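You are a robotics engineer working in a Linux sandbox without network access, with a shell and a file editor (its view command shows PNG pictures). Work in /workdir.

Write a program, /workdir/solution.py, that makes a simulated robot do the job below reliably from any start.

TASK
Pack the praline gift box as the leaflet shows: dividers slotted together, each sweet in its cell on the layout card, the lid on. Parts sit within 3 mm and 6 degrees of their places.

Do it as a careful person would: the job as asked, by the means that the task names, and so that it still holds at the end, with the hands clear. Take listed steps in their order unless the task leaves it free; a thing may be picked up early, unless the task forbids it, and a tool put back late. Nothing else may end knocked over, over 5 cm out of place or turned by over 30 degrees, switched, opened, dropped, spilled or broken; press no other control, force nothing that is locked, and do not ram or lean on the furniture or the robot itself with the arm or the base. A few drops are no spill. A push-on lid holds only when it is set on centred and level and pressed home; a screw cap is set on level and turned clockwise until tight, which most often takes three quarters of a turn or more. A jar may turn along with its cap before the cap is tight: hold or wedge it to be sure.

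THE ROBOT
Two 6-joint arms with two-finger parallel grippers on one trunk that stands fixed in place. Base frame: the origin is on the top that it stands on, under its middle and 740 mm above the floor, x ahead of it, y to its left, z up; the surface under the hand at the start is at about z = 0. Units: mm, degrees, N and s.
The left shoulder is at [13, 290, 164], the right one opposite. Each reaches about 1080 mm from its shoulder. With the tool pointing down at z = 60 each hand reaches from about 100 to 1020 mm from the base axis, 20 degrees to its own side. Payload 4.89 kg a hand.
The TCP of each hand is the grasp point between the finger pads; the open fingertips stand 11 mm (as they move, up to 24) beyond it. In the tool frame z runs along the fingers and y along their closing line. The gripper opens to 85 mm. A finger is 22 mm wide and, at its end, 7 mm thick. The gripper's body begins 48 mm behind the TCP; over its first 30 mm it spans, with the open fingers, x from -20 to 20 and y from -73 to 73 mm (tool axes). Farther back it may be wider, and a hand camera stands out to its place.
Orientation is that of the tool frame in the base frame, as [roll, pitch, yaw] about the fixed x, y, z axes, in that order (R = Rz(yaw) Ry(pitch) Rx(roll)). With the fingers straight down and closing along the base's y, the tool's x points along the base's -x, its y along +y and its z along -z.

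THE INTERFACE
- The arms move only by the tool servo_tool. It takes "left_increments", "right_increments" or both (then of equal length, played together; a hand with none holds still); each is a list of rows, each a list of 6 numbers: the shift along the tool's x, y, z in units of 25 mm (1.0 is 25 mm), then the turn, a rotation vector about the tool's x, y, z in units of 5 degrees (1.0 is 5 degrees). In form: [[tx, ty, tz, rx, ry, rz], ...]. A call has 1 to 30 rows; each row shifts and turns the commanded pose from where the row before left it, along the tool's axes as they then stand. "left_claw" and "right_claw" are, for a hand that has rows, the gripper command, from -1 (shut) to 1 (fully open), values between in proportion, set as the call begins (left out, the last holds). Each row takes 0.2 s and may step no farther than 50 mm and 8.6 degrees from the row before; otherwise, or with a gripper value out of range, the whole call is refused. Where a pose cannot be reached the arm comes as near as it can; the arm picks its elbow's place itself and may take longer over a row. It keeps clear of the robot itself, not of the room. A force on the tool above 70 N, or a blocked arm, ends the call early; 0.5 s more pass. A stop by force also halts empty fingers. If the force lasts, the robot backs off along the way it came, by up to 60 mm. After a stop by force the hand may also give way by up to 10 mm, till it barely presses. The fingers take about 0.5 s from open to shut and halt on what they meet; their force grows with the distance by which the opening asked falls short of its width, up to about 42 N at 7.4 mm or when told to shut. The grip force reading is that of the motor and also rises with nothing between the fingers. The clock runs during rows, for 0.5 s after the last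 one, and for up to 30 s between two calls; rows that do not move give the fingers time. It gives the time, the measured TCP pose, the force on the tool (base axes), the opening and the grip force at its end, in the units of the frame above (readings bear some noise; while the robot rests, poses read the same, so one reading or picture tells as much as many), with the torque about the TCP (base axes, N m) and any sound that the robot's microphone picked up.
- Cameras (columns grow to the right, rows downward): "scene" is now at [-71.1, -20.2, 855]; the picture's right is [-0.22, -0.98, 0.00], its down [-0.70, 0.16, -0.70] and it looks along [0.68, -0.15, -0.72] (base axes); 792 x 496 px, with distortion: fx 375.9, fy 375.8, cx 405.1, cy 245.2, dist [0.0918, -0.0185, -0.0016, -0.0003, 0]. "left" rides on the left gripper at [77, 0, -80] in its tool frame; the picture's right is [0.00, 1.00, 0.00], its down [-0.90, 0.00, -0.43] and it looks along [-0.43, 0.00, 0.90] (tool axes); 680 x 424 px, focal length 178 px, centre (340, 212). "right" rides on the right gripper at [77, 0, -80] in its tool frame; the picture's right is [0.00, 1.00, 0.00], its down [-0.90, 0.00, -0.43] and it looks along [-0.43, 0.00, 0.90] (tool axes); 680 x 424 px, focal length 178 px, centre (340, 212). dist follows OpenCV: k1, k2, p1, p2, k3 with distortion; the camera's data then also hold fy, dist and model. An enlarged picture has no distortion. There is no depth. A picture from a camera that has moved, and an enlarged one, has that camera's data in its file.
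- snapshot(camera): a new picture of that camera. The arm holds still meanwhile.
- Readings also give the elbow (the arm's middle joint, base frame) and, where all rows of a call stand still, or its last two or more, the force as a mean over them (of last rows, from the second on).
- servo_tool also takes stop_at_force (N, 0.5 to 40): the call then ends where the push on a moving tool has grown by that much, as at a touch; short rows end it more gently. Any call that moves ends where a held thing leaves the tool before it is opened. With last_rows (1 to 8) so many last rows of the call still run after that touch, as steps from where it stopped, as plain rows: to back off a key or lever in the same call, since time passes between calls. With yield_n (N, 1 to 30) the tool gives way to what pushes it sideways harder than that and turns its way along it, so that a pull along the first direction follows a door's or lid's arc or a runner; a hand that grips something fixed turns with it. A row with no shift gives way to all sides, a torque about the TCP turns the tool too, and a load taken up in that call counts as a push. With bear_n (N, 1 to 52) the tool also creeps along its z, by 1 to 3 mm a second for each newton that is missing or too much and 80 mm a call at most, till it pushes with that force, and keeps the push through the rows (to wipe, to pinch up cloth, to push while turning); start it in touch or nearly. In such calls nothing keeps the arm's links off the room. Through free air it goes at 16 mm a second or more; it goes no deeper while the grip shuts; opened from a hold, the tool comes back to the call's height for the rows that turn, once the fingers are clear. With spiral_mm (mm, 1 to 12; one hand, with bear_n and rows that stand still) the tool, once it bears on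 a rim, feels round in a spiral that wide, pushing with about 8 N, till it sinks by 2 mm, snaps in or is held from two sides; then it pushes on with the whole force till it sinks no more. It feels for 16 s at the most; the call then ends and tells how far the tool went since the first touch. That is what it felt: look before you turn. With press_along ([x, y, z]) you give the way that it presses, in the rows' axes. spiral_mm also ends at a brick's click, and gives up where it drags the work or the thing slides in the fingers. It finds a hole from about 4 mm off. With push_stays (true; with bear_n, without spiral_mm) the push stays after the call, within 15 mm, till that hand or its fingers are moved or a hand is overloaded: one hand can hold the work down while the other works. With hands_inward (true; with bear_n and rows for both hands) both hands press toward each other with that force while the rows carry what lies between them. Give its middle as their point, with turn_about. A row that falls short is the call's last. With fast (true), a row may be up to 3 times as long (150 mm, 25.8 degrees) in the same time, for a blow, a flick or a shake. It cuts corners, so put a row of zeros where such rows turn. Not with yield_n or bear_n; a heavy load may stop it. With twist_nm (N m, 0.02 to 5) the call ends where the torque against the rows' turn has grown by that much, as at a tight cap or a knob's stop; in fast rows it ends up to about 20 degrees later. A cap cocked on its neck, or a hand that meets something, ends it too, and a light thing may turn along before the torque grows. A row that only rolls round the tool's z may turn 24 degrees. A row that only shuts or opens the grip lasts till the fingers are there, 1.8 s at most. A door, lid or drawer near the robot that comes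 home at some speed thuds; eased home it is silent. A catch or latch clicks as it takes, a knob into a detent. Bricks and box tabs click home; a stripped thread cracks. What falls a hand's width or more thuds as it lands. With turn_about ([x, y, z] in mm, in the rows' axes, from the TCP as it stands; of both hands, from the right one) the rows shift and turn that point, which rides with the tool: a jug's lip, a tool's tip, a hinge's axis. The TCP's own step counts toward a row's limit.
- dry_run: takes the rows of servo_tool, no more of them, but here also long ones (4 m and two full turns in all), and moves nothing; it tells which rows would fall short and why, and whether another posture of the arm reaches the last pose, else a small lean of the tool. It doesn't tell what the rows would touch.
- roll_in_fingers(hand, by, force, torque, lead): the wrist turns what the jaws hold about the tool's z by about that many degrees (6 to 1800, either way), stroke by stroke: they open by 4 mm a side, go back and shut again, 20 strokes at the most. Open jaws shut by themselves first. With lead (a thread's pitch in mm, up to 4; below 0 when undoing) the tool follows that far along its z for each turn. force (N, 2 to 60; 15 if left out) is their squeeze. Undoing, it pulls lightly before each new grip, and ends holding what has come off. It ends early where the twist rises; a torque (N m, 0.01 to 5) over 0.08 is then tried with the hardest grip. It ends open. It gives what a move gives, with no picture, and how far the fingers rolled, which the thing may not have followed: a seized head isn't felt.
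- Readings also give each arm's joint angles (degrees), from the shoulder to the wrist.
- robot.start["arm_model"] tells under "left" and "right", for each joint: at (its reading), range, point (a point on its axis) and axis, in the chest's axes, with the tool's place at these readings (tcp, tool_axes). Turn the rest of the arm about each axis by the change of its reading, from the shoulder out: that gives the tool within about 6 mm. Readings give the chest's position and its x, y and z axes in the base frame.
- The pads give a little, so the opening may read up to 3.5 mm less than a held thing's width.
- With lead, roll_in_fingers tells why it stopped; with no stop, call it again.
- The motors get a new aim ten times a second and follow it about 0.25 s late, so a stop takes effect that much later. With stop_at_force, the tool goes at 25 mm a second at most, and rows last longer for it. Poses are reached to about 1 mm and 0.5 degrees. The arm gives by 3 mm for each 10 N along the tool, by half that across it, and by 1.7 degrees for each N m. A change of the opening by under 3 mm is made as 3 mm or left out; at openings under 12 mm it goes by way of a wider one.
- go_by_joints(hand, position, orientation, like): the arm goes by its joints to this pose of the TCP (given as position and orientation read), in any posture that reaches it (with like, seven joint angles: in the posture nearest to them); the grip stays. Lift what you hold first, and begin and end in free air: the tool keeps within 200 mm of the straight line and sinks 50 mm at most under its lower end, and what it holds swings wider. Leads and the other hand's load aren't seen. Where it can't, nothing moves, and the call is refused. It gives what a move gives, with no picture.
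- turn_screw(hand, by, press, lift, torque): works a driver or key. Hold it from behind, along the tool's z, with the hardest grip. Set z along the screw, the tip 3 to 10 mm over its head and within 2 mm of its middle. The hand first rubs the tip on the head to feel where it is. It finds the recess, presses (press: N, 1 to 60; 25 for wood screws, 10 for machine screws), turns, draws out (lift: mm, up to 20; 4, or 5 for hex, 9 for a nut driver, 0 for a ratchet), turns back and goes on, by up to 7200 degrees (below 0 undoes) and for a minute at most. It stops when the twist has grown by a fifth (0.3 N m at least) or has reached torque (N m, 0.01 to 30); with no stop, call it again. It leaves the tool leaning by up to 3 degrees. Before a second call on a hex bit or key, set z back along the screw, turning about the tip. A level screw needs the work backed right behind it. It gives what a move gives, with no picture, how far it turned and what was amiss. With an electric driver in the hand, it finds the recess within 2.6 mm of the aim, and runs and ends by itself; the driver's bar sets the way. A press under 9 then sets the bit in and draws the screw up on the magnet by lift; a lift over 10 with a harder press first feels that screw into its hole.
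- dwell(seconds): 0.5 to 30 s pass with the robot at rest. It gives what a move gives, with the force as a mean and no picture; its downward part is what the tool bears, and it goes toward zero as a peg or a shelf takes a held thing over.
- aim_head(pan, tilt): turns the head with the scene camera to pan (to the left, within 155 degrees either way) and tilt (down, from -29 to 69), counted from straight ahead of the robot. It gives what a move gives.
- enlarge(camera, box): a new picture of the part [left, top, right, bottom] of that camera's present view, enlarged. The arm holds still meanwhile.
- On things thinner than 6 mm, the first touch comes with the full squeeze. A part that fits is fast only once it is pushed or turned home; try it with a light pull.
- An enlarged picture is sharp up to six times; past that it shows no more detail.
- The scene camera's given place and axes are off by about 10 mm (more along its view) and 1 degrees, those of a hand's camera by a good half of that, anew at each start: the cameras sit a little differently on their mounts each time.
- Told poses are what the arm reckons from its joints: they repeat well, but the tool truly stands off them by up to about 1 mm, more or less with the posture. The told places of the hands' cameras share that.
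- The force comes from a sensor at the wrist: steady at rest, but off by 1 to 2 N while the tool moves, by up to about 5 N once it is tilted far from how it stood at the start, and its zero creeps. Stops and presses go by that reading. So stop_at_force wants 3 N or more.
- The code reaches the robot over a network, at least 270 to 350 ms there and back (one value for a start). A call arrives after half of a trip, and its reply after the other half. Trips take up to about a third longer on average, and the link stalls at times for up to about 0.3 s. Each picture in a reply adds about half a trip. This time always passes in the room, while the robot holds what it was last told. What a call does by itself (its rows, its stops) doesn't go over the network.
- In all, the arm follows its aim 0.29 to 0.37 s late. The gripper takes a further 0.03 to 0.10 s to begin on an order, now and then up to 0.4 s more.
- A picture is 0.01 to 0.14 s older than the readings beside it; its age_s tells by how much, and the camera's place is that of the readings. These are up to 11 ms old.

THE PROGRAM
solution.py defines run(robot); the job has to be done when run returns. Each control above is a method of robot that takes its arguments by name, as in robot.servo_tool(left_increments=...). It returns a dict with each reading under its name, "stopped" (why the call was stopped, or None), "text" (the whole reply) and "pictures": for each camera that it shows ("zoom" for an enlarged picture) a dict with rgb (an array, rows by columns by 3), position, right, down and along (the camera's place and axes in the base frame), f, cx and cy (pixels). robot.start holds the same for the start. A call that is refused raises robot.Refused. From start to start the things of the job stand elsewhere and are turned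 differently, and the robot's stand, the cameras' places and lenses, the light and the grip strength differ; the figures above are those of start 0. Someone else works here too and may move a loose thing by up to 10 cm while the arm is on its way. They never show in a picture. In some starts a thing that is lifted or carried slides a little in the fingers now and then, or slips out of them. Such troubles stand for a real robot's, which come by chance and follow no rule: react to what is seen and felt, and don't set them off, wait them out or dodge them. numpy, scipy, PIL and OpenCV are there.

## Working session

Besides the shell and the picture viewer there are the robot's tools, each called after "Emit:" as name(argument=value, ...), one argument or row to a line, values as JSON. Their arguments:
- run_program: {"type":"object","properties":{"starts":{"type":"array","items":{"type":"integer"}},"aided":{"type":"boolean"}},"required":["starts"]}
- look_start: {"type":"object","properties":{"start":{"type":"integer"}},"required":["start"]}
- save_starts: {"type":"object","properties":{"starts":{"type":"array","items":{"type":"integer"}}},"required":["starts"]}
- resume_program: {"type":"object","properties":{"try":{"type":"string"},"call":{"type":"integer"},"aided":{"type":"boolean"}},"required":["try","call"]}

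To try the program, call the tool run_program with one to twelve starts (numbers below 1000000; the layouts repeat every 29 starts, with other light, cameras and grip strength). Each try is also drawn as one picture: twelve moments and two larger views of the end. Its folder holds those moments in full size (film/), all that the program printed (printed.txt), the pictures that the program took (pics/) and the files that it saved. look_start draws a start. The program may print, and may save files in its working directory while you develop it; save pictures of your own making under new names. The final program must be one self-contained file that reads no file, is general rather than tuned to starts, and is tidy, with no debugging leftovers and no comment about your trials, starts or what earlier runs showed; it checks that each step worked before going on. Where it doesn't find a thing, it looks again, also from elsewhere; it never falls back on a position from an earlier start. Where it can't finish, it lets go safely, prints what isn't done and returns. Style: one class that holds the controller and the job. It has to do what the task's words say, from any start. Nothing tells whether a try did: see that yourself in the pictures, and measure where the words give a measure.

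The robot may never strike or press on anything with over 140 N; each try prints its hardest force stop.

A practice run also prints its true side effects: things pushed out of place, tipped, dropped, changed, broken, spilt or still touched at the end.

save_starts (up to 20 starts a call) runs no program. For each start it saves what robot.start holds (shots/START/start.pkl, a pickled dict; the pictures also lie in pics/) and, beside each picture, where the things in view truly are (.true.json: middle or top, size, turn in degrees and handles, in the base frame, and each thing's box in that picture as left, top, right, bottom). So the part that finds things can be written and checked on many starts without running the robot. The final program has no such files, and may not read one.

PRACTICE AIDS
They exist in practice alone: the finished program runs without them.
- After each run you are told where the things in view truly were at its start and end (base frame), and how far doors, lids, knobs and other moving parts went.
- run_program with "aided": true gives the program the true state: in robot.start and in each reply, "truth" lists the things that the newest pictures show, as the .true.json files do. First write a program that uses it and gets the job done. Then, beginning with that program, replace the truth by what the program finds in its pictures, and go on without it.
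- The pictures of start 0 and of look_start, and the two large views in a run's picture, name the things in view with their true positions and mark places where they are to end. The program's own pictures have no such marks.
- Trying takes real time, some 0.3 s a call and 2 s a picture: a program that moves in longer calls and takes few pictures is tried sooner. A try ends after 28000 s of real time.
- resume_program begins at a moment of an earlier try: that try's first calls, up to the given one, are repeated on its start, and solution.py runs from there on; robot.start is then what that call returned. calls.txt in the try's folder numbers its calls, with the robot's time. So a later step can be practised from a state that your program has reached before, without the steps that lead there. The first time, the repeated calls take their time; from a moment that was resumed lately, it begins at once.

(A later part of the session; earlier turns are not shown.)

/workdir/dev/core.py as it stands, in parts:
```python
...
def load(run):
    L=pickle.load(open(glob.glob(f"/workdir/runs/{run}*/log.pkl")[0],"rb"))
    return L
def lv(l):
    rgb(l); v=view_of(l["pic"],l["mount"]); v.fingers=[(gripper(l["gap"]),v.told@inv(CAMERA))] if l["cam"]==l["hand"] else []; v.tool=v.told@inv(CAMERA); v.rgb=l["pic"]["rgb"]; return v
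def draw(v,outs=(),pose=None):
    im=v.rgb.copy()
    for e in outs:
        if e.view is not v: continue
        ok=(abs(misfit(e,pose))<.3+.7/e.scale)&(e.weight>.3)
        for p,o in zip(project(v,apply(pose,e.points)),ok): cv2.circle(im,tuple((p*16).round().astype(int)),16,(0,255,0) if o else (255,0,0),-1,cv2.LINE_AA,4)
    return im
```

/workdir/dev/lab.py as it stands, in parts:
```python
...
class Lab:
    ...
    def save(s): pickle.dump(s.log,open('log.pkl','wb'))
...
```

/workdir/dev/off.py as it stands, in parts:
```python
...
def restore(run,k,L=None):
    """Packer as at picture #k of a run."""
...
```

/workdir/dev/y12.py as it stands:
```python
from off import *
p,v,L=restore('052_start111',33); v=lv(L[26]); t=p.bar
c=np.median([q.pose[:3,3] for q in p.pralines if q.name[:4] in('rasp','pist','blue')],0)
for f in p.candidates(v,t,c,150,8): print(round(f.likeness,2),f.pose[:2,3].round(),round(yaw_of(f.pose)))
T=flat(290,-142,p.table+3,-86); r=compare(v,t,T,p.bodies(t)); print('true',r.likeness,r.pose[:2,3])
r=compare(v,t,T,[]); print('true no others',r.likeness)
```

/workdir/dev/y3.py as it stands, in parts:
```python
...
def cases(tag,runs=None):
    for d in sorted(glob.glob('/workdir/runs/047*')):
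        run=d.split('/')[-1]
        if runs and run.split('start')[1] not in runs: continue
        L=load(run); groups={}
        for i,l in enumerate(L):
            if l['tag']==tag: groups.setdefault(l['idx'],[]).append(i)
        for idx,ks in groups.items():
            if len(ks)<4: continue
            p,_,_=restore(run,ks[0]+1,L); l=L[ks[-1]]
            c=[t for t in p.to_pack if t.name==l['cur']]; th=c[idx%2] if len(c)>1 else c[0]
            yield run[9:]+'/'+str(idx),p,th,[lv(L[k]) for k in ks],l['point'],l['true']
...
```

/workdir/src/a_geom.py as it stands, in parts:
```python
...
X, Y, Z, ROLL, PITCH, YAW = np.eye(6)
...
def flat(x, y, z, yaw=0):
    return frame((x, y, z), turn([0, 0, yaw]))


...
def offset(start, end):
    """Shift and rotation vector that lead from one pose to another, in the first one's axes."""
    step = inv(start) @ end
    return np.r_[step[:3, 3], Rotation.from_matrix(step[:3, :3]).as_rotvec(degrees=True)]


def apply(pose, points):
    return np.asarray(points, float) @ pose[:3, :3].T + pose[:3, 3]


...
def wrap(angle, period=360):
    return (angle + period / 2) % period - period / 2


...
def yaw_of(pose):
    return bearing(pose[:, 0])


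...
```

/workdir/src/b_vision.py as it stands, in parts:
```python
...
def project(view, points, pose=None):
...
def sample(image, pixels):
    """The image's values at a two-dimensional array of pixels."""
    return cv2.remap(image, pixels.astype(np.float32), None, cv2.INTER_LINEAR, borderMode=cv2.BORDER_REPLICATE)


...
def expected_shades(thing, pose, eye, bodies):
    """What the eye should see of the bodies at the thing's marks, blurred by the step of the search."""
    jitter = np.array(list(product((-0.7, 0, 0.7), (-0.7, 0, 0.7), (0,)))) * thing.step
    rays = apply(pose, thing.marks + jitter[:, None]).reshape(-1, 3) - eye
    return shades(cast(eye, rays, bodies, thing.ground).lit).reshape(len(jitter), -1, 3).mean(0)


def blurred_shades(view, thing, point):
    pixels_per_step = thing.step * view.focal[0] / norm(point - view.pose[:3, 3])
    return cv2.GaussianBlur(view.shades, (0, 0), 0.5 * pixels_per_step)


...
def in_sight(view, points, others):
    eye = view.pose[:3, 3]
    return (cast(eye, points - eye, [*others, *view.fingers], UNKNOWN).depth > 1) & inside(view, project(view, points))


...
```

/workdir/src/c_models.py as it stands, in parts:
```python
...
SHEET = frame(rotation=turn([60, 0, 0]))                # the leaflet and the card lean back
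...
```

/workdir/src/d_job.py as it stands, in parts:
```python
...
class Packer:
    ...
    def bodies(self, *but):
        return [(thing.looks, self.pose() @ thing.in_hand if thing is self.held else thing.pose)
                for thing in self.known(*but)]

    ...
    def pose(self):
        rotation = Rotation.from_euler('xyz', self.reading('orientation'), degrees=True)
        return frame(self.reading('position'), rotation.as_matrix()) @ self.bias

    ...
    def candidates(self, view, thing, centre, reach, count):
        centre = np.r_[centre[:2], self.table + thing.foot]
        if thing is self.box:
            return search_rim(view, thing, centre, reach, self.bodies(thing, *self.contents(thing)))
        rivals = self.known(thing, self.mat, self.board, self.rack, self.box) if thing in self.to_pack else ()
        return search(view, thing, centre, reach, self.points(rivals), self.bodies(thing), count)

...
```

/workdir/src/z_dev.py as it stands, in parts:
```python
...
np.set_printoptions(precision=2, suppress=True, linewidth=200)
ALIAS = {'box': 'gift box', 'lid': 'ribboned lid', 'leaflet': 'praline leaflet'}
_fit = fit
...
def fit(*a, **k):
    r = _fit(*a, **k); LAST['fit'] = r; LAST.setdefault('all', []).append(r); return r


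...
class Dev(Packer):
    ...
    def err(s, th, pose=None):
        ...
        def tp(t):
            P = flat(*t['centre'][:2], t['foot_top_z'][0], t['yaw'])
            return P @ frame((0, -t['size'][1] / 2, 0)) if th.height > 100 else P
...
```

```bash
cd /workdir/dev; sed -i "s/restore('052_start111',33)/restore('052_start111',34)/" y12.py; cat >> y12.py <<'EOF'
eye=v.pose[:3,3]; P=r.pose
seen=sample(blurred_shades(v,t,P[:3,3]),project(v,apply(P,t.marks))[None])[0]; ex=expected_shades(t,P,eye,[(t.looks,P)])
top=t.marks[:,2]
for n,m in (('ground',top<1),('body',(top>1)&(top<24)),('stripe',top>24)): print(n,m.sum(),seen[m].mean(0),seen[m].std(0),ex[m].mean(0),ex[m].std(0))
EOF
python3 y12.py
```

```text
0.7 [ 503. -195.] 92
0.69 [ 517. -253.] 116
0.66 [ 504. -190.] 92
0.64 [ 503. -178.] 89
0.63 [ 508. -128.] 83
0.62 [ 503. -155.] 89
0.62 [ 503. -165.] 89
0.61 [ 510. -110.] 83
true 0.7261446 [ 289.95 -141.5 ]
true no others 0.7261446
ground 60 [-0.95  0.19  0.39] [0.24 0.12 0.09] [-0.61  0.23  0.38] [0.22 0.1  0.06]
body 54 [-1.27  0.43  0.53] [0.18 0.1  0.11] [-1.06  0.44  0.5 ] [0.12 0.06 0.04]
stripe 24 [-0.93  0.21  0.35] [0.19 0.1  0.1 ] [-0.81  0.33  0.4 ] [0.06 0.03 0.02]
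```

```bash
cd /workdir/dev; cat > y13.py <<'EOF'
from off import *
import time
runs=sorted(glob.glob('/workdir/runs/04[789]*')+glob.glob('/workdir/runs/052*')+glob.glob('/workdir/runs/037_start[357][246]'))[int(sys.argv[1])::2]
R=[]
def sup(F,v,t,P):
    moves=np.array([X,Y]+[YAW]*(t.period>1)); spans=(1.5*t.step,1.5*t.step,min(np.degrees(2*t.step/t.radius),8))[:len(moves)]
    return fit([v],t.parts,P,moves,spans,F.bodies(t),t.ground).support
for d in runs:
    run=d.split('/')[-1]; L=load(run); k0=[i for i,l in enumerate(L) if l['tag']=='inspect'][0]; F,_,_=restore(run,k0+1,L)
    if run=='052_start111': F.bar.pose=flat(290,-141.5,F.table+3,-86)
    F.board.pose=None
    cal=max(i for i,l in enumerate(L[:k0]) if l['tag']=='calibrate'); finds=[i for i,l in enumerate(L[:k0]) if l['tag']=='find' and i>cal]
    rc=[i for i,l in enumerate(L) if l['tag']=='read_card'][-1]; among=np.median([q.pose[:3,3] for q in F.pralines[:3]],0)
    plan=[(finds[0],[F.leaflet,F.card,F.mat,F.rack,F.lid],560),([i for i in finds if i>rc][0],[*F.pralines,F.bar],150),([i for i in finds if any(n=='marzipan bar' for n,_ in L[i]['poses'])][0],F.dividers[::-1],90)]
    for i,things,reach in plan:
        v=lv(L[i]); keep={id(t):t.pose for t in things}
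        for t in things:
            if t not in(F.leaflet,F.card,F.mat): t.pose=None
        for t in things:
            P=keep[id(t)]; c=F.box.pose[:3,3] if reach>200 else F.rack.pose[:3,3] if reach<100 else among
            f=F.candidates(v,t,c,reach,8); twins=[keep[id(o)] for o in things if o.name==t.name]; t0=time.time()
            for k,g in enumerate(f[:8]):
                Q=min(twins,key=lambda Q:norm(g.pose[:2,3]-Q[:2,3])); e=norm(g.pose[:2,3]-Q[:2,3])/t.step; ya=abs(wrap(yaw_of(g.pose)-yaw_of(Q),t.period))*t.radius/57/t.step
                R.append((t.name,run,'wide',k,e,ya,g.likeness,sup(F,v,t,g.pose),time.time()-t0))
            sp=[j for j in range(i+1,k0) if L[j]['tag']=='spot']
            for j in sp[:14]:
                z=lv(L[j]); mid=apply(P,t.body).mean(0)
                if norm(project(z,mid)-z.size/2)<40 and L[j]['n']-L[i]['n']<12:
                    g=F.candidates(z,t,P[:3,3],4*t.step,3)[0]; R.append((t.name,run,'zoom',0,norm(g.pose[:2,3]-P[:2,3])/t.step,0,g.likeness,sup(F,z,t,g.pose),0)); break
            t.pose=P
pickle.dump(R,open(f'y13_{sys.argv[1]}.pkl','wb'))
EOF
cat > y14.py <<'EOF'
import pickle,numpy as np
np.set_printoptions(precision=2,suppress=True,linewidth=200)
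R=pickle.load(open('y13_0.pkl','rb'))+pickle.load(open('y13_1.pkl','rb'))
for n in dict.fromkeys(r[0] for r in R):
    W=[r for r in R if r[0]==n and r[2]=='wide']; runs=set(r[1] for r in W)
    T=[max([r for r in W if r[1]==u and r[4]<3 and r[5]<3] or [(0,)*9],key=lambda r:r[6]+r[7]) for u in runs]; T=np.array([r[6:8] for r in T])
    Fa=np.array([r[6:8] for r in W if r[4]>8] or [(0,0)]); Z=np.array([r[6:8] for r in R if r[0]==n and r[2]=='zoom'] or [(0,0)])
    print(f'{n[:12]:12s} T like {np.sort(T[:,0])[:3]} sup {np.sort(T[:,1])[:4]} med {np.median(T[:,1]):.2f} | F like {Fa[:,0].max():.2f} sup {np.sort(Fa[:,1])[-2:]} sum {Fa.sum(1).max():.2f} | Z like {np.sort(Z[:,0])[:2]} sup {np.sort(Z[:,1])[:3]} med {np.median(Z[:,1]):.2f} t {np.mean([r[8] for r in W if r[3]==7]):.2f}')
EOF
(OMP_NUM_THREADS=1 python3 y13.py 0 & OMP_NUM_THREADS=1 python3 y13.py 1; wait) 2>&1 | tail -5; python3 y14.py
```

```text
leaflet      T like [0. 0. 0.] sup [0. 0. 0. 0.] med 0.48 | F like 0.71 sup [0.41 0.41] sum 1.02 | Z like [0] sup [0] med 0.00 t 0.73
layout card  T like [0.43 0.62 0.62] sup [0.55 0.6  0.6  0.61] med 0.68 | F like 0.52 sup [0.32 0.52] sum 0.82 | Z like [0.6  0.62] sup [0.44 0.45 0.45] med 0.45 t 0.83
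mat          T like [0.83 0.86 0.86] sup [0.98 0.99 0.99 0.99] med 0.99 | F like 0.68 sup [0.47 0.5 ] sum 1.07 | Z like [0.83 0.87] sup [0.65 0.65 0.65] med 0.71 t 0.38
rack         T like [0.81 0.84 0.86] sup [0.63 0.65 0.67 0.74] med 0.87 | F like 0.67 sup [0.16 0.18] sum 0.85 | Z like [0.81 0.82] sup [0.57 0.59 0.6 ] med 0.70 t 0.33
lid          T like [0.   0.85 0.87] sup [0.   0.71 0.77 0.8 ] med 0.87 | F like 0.61 sup [0.22 0.31] sum 0.81 | Z like [0.85 0.86] sup [0.8  0.8  0.83] med 0.85 t 0.47
raspberry pr T like [0.77 0.79 0.8 ] sup [0.81 0.82 0.87 0.88] med 0.92 | F like 0.45 sup [0.96 0.96] sum 1.37 | Z like [0.76 0.77] sup [0.68 0.7  0.72] med 0.85 t 0.20
pistachio pr T like [0.79 0.79 0.81] sup [0.72 0.73 0.75 0.76] med 0.87 | F like 0.62 sup [0.49 0.51] sum 1.04 | Z like [0.81 0.81] sup [0.67 0.67 0.67] med 0.81 t 0.30
blueberry pr T like [0.89 0.89 0.89] sup [0.65 0.66 0.66 0.67] med 0.81 | F like 0.42 sup [0.36 0.38] sum 0.69 | Z like [0.89 0.89] sup [0.48 0.64 0.64] med 0.74 t 0.23
dark praline T like [0.81 0.82 0.83] sup [0.78 0.81 0.81 0.81] med 0.88 | F like 0.64 sup [0.49 0.54] sum 1.07 | Z like [0.82 0.84] sup [0.06 0.92 0.93] med 0.97 t 0.29
foiled prali T like [0.76 0.8  0.8 ] sup [0.57 0.6  0.6  0.68] med 0.81 | F like 0.50 sup [0.52 0.54] sum 0.99 | Z like [0.82 0.83] sup [0.7  0.72 0.73] med 0.77 t 0.22
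white pralin T like [0.   0.76 0.76] sup [0.   0.55 0.63 0.65] med 0.74 | F like 0.67 sup [0.36 0.39] sum 0.96 | Z like [0.76 0.79] sup [0.56 0.58 0.85] med 0.94 t 0.24
marzipan bar T like [0.   0.63 0.63] sup [0.   0.76 0.77 0.82] med 0.94 | F like 0.75 sup [0.73 0.73] sum 1.29 | Z like [0.64 0.64] sup [0.73 0.79 0.79] med 0.90 t 0.48
short divide T like [0.82 0.86 0.86] sup [0.78 0.78 0.78 0.78] med 0.92 | F like 0.63 sup [0.61 0.61] sum 1.21 | Z like [0.83 0.83] sup [0.69 0.69 0.72] med 0.85 t 0.27
long divider T like [0.61 0.63 0.67] sup [0.63 0.72 0.72 0.81] med 0.86 | F like 0.49 sup [0.47 0.54] sum 0.93 | Z like [0.63 0.64] sup [0.05 0.68 0.68] med 0.89 t 0.32
```

```bash
cd /workdir/dev; cat > y15.py <<'EOF'
import pickle,numpy as np
R=pickle.load(open('y13_0.pkl','rb'))+pickle.load(open('y13_1.pkl','rb'))
f=lambda r:' '.join(f'{x:.2f}' if isinstance(x,float) else str(x) for x in r[:8])
for r in R:
    if r[2]=='zoom' and r[7]<0.3 or r[2]=='wide' and r[4]>8 and r[6]+r[7]>1.1 and r[6]>0.5: print(f(r))
for n in ('leaflet','lid','white praline','marzipan bar'):
    W=[r for r in R if r[0]==n and r[2]=='wide']
    for u in sorted(set(r[1] for r in W)):
        w=[r for r in W if r[1]==u]
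        if n=='leaflet' or not any(r[4]<3 and r[5]<3 for r in w): print(n[:7],u[:3],u[9:],' | '.join(f'e{r[4]:.0f} y{r[5]:.0f} {r[6]:.2f} {r[7]:.2f}' for r in w[:3]))
EOF
python3 y15.py
```

```text
dark praline 037_start34 zoom 0 0.00 0 0.819584 0.06
marzipan bar 037_start34 wide 3 9.77 0.25 0.5114004 0.73
short divider 037_start34 wide 5 30.92 0.25 0.61495346 0.50
short divider 037_start34 wide 6 30.68 0.25 0.6058299 0.51
short divider 037_start34 wide 3 30.92 0.25 0.61495346 0.50
short divider 037_start34 wide 4 30.68 0.25 0.6058299 0.51
short divider 037_start72 wide 6 30.91 0.50 0.6027615 0.50
short divider 037_start72 wide 7 31.05 0.50 0.59449774 0.51
short divider 037_start72 wide 3 30.91 0.50 0.6027615 0.50
short divider 037_start72 wide 4 31.05 0.50 0.59449774 0.51
marzipan bar 047_start60 wide 2 10.25 0.75 0.66214967 0.63
marzipan bar 047_start60 wide 3 14.31 1.01 0.65723526 0.59
long divider 047_start60 zoom 0 1.57 0 0.6332736 0.05
marzipan bar 047_start75 wide 3 10.48 0.50 0.5707275 0.68
short divider 048_start61 wide 5 31.29 0.50 0.61342895 0.50
short divider 048_start61 wide 3 31.29 0.50 0.61342895 0.50
marzipan bar 049_start60 wide 3 9.98 0.00 0.6602098 0.54
marzipan bar 049_start64 wide 3 10.49 0.70 0.5184924 0.68
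marzipan bar 052_start110 wide 4 10.06 0.03 0.5578295 0.62
short divider 052_start110 wide 6 30.54 0.75 0.615174 0.49
short divider 052_start110 wide 3 30.54 0.75 0.615174 0.49
short divider 052_start113 wide 5 31.07 0.50 0.621591 0.49
short divider 052_start113 wide 3 31.07 0.50 0.621591 0.49
marzipan bar 052_start34 wide 2 9.77 0.75 0.51629686 0.73
short divider 052_start34 wide 3 30.83 0.50 0.60976636 0.49
short divider 052_start72 wide 7 31.46 0.50 0.59339476 0.61
short divider 052_start72 wide 5 31.46 0.50 0.59339476 0.61
short divider 037_start56 wide 6 30.58 0.25 0.60821694 0.50
short divider 037_start56 wide 3 30.58 0.25 0.60821694 0.50
marzipan bar 047_start30 wide 4 9.94 0.50 0.6077466 0.65
short divider 047_start30 wide 6 30.46 0.75 0.63042724 0.49
short divider 047_start30 wide 7 31.07 0.50 0.61177355 0.49
short divider 047_start30 wide 3 30.46 0.75 0.63042724 0.49
short divider 047_start30 wide 4 31.07 0.50 0.61177355 0.49
marzipan bar 047_start68 wide 4 121.77 0.92 0.71883625 0.41
marzipan bar 048_start60 wide 2 9.98 0.25 0.6546262 0.56
short divider 049_start61 wide 5 30.97 0.50 0.60396224 0.50
short divider 049_start61 wide 3 30.97 0.50 0.60396224 0.50
marzipan bar 052_start107 wide 4 9.73 0.19 0.5084212 0.70
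leaflet 037 34 e77 y1 0.50 0.17 | e23 y133 0.42 0.17 | e21 y131 0.39 0.28
leaflet 037 56 e0 y1 0.85 0.65 | e6 y133 0.57 0.23 | e10 y136 0.53 0.26
leaflet 037 72 e4 y134 0.50 0.25 | e19 y96 0.47 0.29 | e21 y129 0.44 0.07
leaflet 047 30 e5 y135 0.57 0.30 | e85 y6 0.52 0.13 | e22 y136 0.50 0.27
leaflet 047 60 e81 y14 0.52 0.13 | e85 y8 0.48 0.14 | e4 y133 0.44 0.25
leaflet 047 61 e0 y0 0.79 0.48 | e73 y2 0.56 0.12 | e21 y134 0.44 0.27
leaflet 047 64 e0 y1 0.84 0.52 | e27 y99 0.69 0.33 | e20 y97 0.49 0.36
leaflet 047 68 e93 y5 0.54 0.19 | e20 y112 0.50 0.31 | e3 y134 0.47 0.26
leaflet 047 75 e0 y1 0.85 0.62 | e13 y130 0.54 0.26 | e4 y134 0.52 0.18
leaflet 048 60 e81 y15 0.52 0.13 | e85 y5 0.48 0.17 | e4 y133 0.44 0.27
leaflet 048 61 e0 y0 0.81 0.46 | e74 y3 0.55 0.13 | e6 y136 0.43 0.02
leaflet 048 64 e0 y1 0.85 0.43 | e28 y97 0.71 0.31 | e20 y98 0.49 0.34
leaflet 049 60 e81 y14 0.52 0.13 | e85 y5 0.46 0.17 | e4 y133 0.44 0.22
leaflet 049 61 e1 y1 0.80 0.50 | e73 y1 0.56 0.21 | e22 y135 0.45 0.25
leaflet 049 64 e0 y1 0.84 0.49 | e27 y96 0.68 0.31 | e20 y97 0.49 0.32
leaflet 052 107 e0 y0 0.84 0.56 | e90 y18 0.51 0.14 | e87 y32 0.47 0.14
leaflet 052 110 e0 y1 0.61 0.52 | e25 y122 0.52 0.30 | e22 y135 0.51 0.22
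leaflet 052 111 e0 y1 0.82 0.57 | e40 y95 0.46 0.26 | e79 y107 0.36 0.19
leaflet 052 113 e0 y1 0.83 0.60 | e40 y95 0.48 0.39 | e22 y134 0.34 0.23
leaflet 052 115 e0 y0 0.80 0.56 | e91 y15 0.53 0.11 | e29 y98 0.51 0.20
leaflet 052 34 e76 y1 0.50 0.17 | e22 y131 0.41 0.31 | e25 y136 0.38 0.24
leaflet 052 56 e0 y0 0.86 0.67 | e6 y133 0.57 0.27 | e5 y130 0.50 0.27
leaflet 052 72 e21 y132 0.46 0.15 | e19 y94 0.46 0.30 | e5 y135 0.46 0.21
lid 047 30 e1 y37 0.52 0.69 | e11 y22 0.48 0.10 | e5 y32 0.38 0.15
white p 052 107 e0 y6 0.79 0.61 | e109 y1 0.63 0.17 | e101 y2 0.62 0.23
marzipa 052 111 e110 y1 0.70 0.11 | e126 y10 0.69 0.06 | e110 y1 0.66 0.18
```

```bash
cd /workdir; for d in runs/052* runs/047*; do echo -n "${d:5:3}${d:14}: "; grep -E "(spot|recog) leaflet" $d/trace.txt | sed -E 's/\[[0-9]+ (#[0-9]+)\] +(spot|recog) leaflet ([0-9.]+)( err \[ *([-0-9.]+) +([-0-9.]+) +[-0-9.]+ +([-0-9.]+) *\])?.*/\1\2 \3 (\5,\6,\7)/; s/spot/S/; s/recog/R/; s/\.[0-9]?([,)])/\1/g' | tr '\n' ' ' | cut -c1-420; echo; done
```

```text
052107: #7S 0.85 (2,5,-1) #8R 0.85 (4,8,-2) #22S 0.84 (-0,5,-1) #23R 0.84 (1,6,-1) 

052110: #7S 0.71 (-0,-0,0) #8R 0.70 (-0,-0,1) #16S 0.61 (-1,-0,-0) #17R 0.61 (-1,-0,0) #18R 0.51 (107,106,-157) #19R 0.58 (-1,-0,-0) #24S 0.32 (-442,63,-100) #25S 0.77 (-1,-0,0) #26R 0.76 (-1,-0,0) 

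052111: #7S 0.82 (6,6,-0) #8R 0.82 (6,7,-1) #16S 0.83 (0,3,-0) #17R 0.80 (-1,0,0) 

052113: #7S 0.81 (1,7,-1) #8R 0.80 (1,8,-2) #23S 0.80 (-1,2,-1) #24R 0.80 (-1,2,-1) 

052115: #7S 0.83 (-9,5,-0) #8R 0.84 (-9,5,-0) #16S 0.80 (0,0,-0) #17R 0.81 (0,0,-0) 

05234: #7S 0.85 (-3,-3,-1) #8R 0.85 (-4,-5,-1) #16S 0.40 (137,50,-178) #21S 0.32 (-412,-230,-8) #22S 0.73 (-1,1,-0) #23R 0.73 (-1,0,0) 

05256: #7S 0.85 (2,-3,-0) #8R 0.85 (2,-3,-0) #16S 0.86 (-2,-0,-1) #17R 0.85 (-2,-0,-0) 

05272: #7S 0.86 (3,0,-1) #8R 0.85 (5,1,-1) #16S 0.48 (128,12,168) #17R 0.39 (105,35,-124) #18R 0.68 (-1,2,-1) 

04730: #7S 0.67 (3,-3,-0) #8R 0.67 (3,-3,-0) #16S 0.59 (-3,32,174) #17R 0.57 (-3,31,174) #18R 0.53 (-483,-138,-8) #19R 0.59 (-2,34,175) #24S 0.62 (-484,-137,-9) #25R 0.60 (-484,-137,-9) #27S 0.44 (135,49,-178) #28S 0.81 (2,2,-0) #29R 0.82 (5,5,-2) 

04760: #7S 0.60 (-1,6,-0) #8R 0.60 (-1,6,-0) #9R 0.53 (-489,-119,-25) #10R 0.59 (0,8,-0) #12S 0.27 (104,-646,-151) #13S 0.75 (-2,9,-1) #14R 0.76 (-2,7,-0) #21S 0.58 (-472,-123,-17) #22R 0.57 (-467,-123,-17) #23R 0.60 (-481,-128,-24) #24R 0.55 (-2,2,-0) #29S 0.35 (-439,-112,-17) #30S 0.72 (-2,1,0) #31R 0.71 (-2,1,0) 

04761: #7S 0.82 (3,1,0) #8R 0.82 (3,1,0) #16S 0.79 (-1,5,-0) #17R 0.78 (-1,5,-1) 

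04764: #7S 0.84 (-7,0,0) #8R 0.83 (-7,0,0) #16S 0.84 (-2,4,-1) #17R 0.84 (-1,5,-1) 

04768: #7S 0.80 (-6,-6,-0) #8R 0.80 (-4,-4,-1) #16S 0.56 (-19,99,-158) #17R 0.55 (-17,99,-159) #18R 0.56 (-509,-217,4) #19R 0.70 (-0,2,-1) 

04775: #7S 0.83 (5,9,-1) #8R 0.83 (5,11,-1) #16S 0.85 (-0,1,-0) #17R 0.84 (-0,-0,0) 
```

```bash
cd /workdir/dev; cat > y16.py <<'EOF'
from off import *
ims=[]
for run,name in (('037_start34','dark praline'),('047_start60','long divider')):
    L=load(run); k0=[i for i,l in enumerate(L) if l['tag']=='inspect'][0]; F,_,_=restore(run,k0+1,L); F.board.pose=None
    for t in [q for q in F.to_pack if q.name==name]:
        P=t.pose
        for j in [j for j in range(20,k0) if L[j]['tag']=='spot']:
            z=lv(L[j]); mid=apply(P,t.body).mean(0)
            if norm(project(z,mid)-z.size/2)<40:
                g=F.candidates(z,t,P[:3,3],4*t.step,3)[0]; moves=np.array([X,Y]+[YAW]*(t.period>1)); spans=(1.5*t.step,1.5*t.step,min(np.degrees(2*t.step/t.radius),8))[:len(moves)]
                r=fit([z],t.parts,g.pose,moves,spans,F.bodies(t),t.ground); print(run,j+1,round(g.likeness,2),round(r.support,2),err(t,g.pose,L[j]['truth']),err(t,r.pose,L[j]['truth']))
                if r.support<0.3: ims.append(draw(z,r.outlines,r.pose))
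cv2.imwrite('a.png',np.hstack(ims[:2])[...,::-1])
EOF
python3 y16.py
```

```text
037_start34 32 0.82 0.06 [ 3.24 -6.15  1.05  0.    0.    0.  ] [ 1.91 -2.    1.05  0.    0.    0.  ]
047_start60 63 0.63 0.05 [112.02 -50.2   -0.07   0.     0.    89.68] [112.41 -48.5   -0.07   0.     0.   -89.84]
047_start60 59 0.73 0.89 [-0.16  0.11 -0.07  0.    0.   -0.01] [-0.05  0.07 -0.07  0.    0.    0.14]
```

View /workdir/dev/a.png

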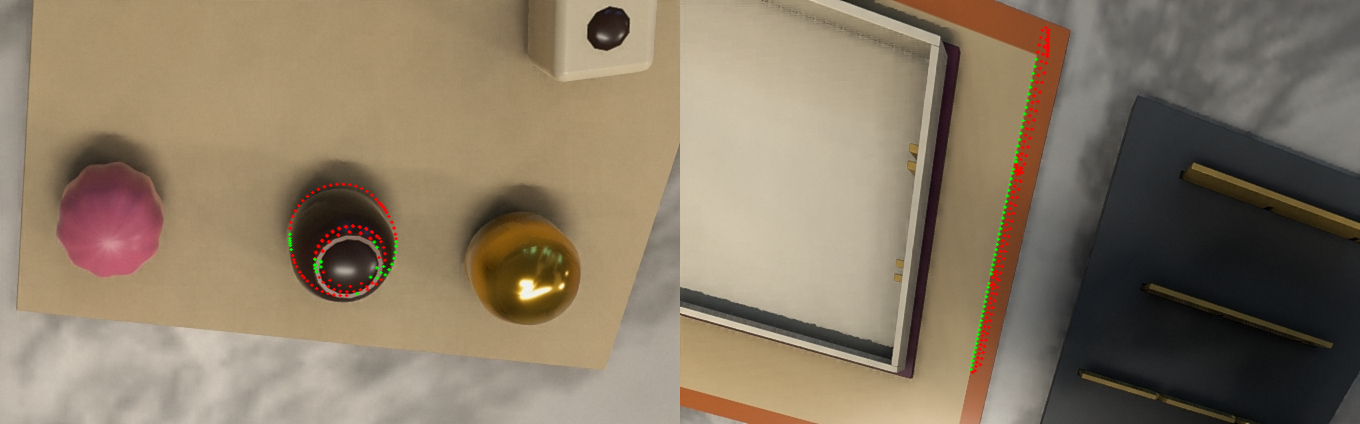

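```bash
cd /workdir/dev; cat > y17.py <<'EOF'
from off import *
ims=[]
for run,k in (('052_start111',17),('052_start56',17),('052_start110',26)):
    F,z,L=restore(run,k); t=F.leaflet; T=[tp(q) for q in L[k-1]['truth'] if q['name']=='praline leaflet'][0]
    r=fit([z],t.parts,T,np.array([X,Y,YAW]),(6,6,2),F.bodies(t),t.ground); print(r.support,offset(T,r.pose))
    im=draw(z,r.outlines,r.pose)
    u,w=np.meshgrid(np.arange(-220,220,1/1.5),np.arange(316,-10,-1/1.5)); px=project(z,apply(r.pose@SHEET,np.stack([u,w,0*u],-1)))
    R=sample(z.rgb,px).copy()
    for x in range(-200,201,50): cv2.line(R,(int((x+220)*1.5),0),(int((x+220)*1.5),8),(255,0,0)); cv2.putText(R,str(x),(int((x+220)*1.5),20),0,.4,(255,0,0))
    for y in range(0,301,50): cv2.line(R,(0,int((316-y)*1.5)),(8,int((316-y)*1.5)),(255,0,0)); cv2.putText(R,str(y),(8,int((316-y)*1.5)),0,.4,(255,0,0))
    np.save(f'leaf{len(ims)}.npy',sample(z.rgb,px))
    ims.append(np.hstack([np.pad(im,((0,R.shape[0]-424),(0,0),(0,0))),R]))
cv2.imwrite('a.png',np.vstack(ims[:2])[...,::-1])
EOF
python3 y17.py
```

```text
0.32923330093575964 [ 1.72  5.67  0.    0.    0.   -1.04]
0.4229660606605602 [-0.96  2.66  0.    0.    0.   -1.34]
0.33923694054656134 [-0.44  5.22  0.    0.    0.   -0.86]
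```

View /workdir/dev/a.png

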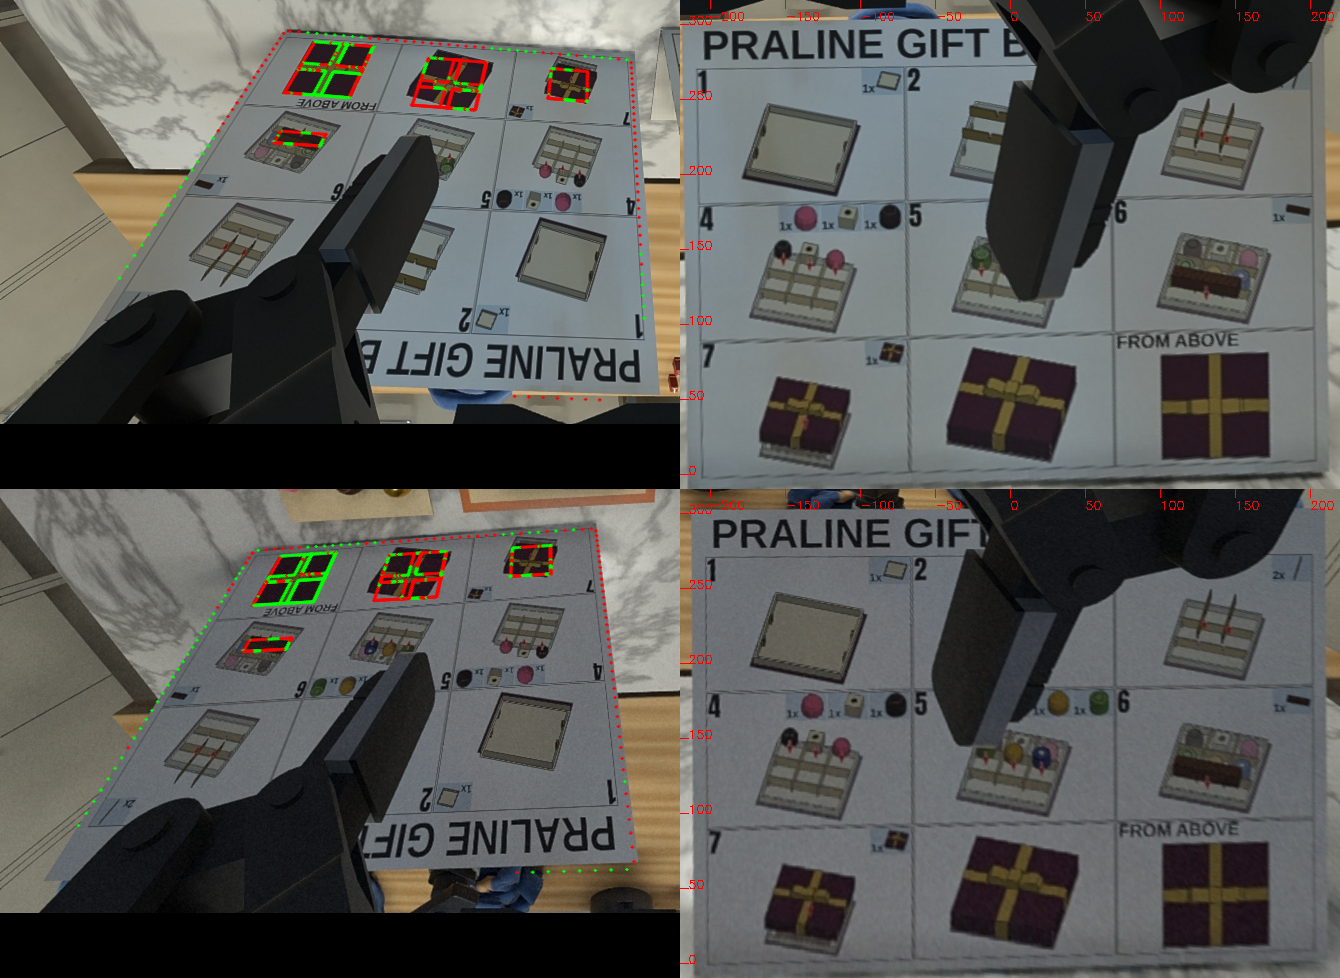

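```bash
cd /workdir/dev; cat > y17.py <<'EOF'
from off import *
S={'praline leaflet':[],'layout card':[]}
for d in sorted(glob.glob('/workdir/runs/052*')+glob.glob('/workdir/runs/047*')):
    L=load(d.split('/')[-1]); k0=[i for i,l in enumerate(L) if l['tag']=='inspect'][0]; cal=max(i for i,l in enumerate(L[:k0]) if l['tag']=='calibrate')
    for l in L[cal+1:k0]:
        if l['tag'] not in('spot','read_card'): continue
        for q in l['truth']:
            if q['name'] in S:
                z=lv(l); T=tp(q)@SHEET; c=apply(T,(0,150 if 'leaf' in q['name'] else 100,0))
                if norm(project(z,c)-z.size/2)<90 and (z.pose[:3,3]-c)@T[:3,2]>100:
                    u,w=np.meshgrid(np.arange(-225,225,.5),np.arange(320,-10,-.5)); P=apply(T,np.stack([u,w,0*u],-1)); px=project(z,P)
                    R=sample(z.rgb,px).astype(np.float32); ok=in_sight(z,P[::4,::4].reshape(-1,3),[]).reshape(P[::4,::4].shape[:2]); ok=cv2.resize(ok.astype(np.uint8),R.shape[1::-1],interpolation=cv2.INTER_NEAREST)>0
                    R[~ok]=np.nan; R*=170/np.nanpercentile(R[250:600,250:650],70); S[q['name']].append(R.astype(np.float16)); size=q['size']
out=[]
for n,s in S.items():
    print(n,len(s)); R=np.nan_to_num(np.nanmedian(np.array(s[:16],np.float32),0)).clip(0,255).astype(np.uint8)
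    for x in range(-200,201,20): cv2.line(R,(int((x+225)*2),640),(int((x+225)*2),650),(255,0,0)); cv2.putText(R,str(x),(int((x+225)*2)-12,658),0,.33,(255,0,0))
    for y in range(0,301,20): cv2.line(R,(0,int((320-y)*2)),(8,int((320-y)*2)),(255,0,0)); cv2.putText(R,str(y),(8,int((320-y)*2)+4),0,.33,(255,0,0))
    out.append(R)
cv2.imwrite('a.png',np.hstack([out[0],out[1][:,200:700]])[...,::-1])
EOF
python3 y17.py 2>&1 | grep -v Warn | tail -3
```

```text
  print(n,len(s)); R=np.nan_to_num(np.nanmedian(np.array(s[:16],np.float32),0)).clip(0,255).astype(np.uint8)
praline leaflet 10
layout card 24
```

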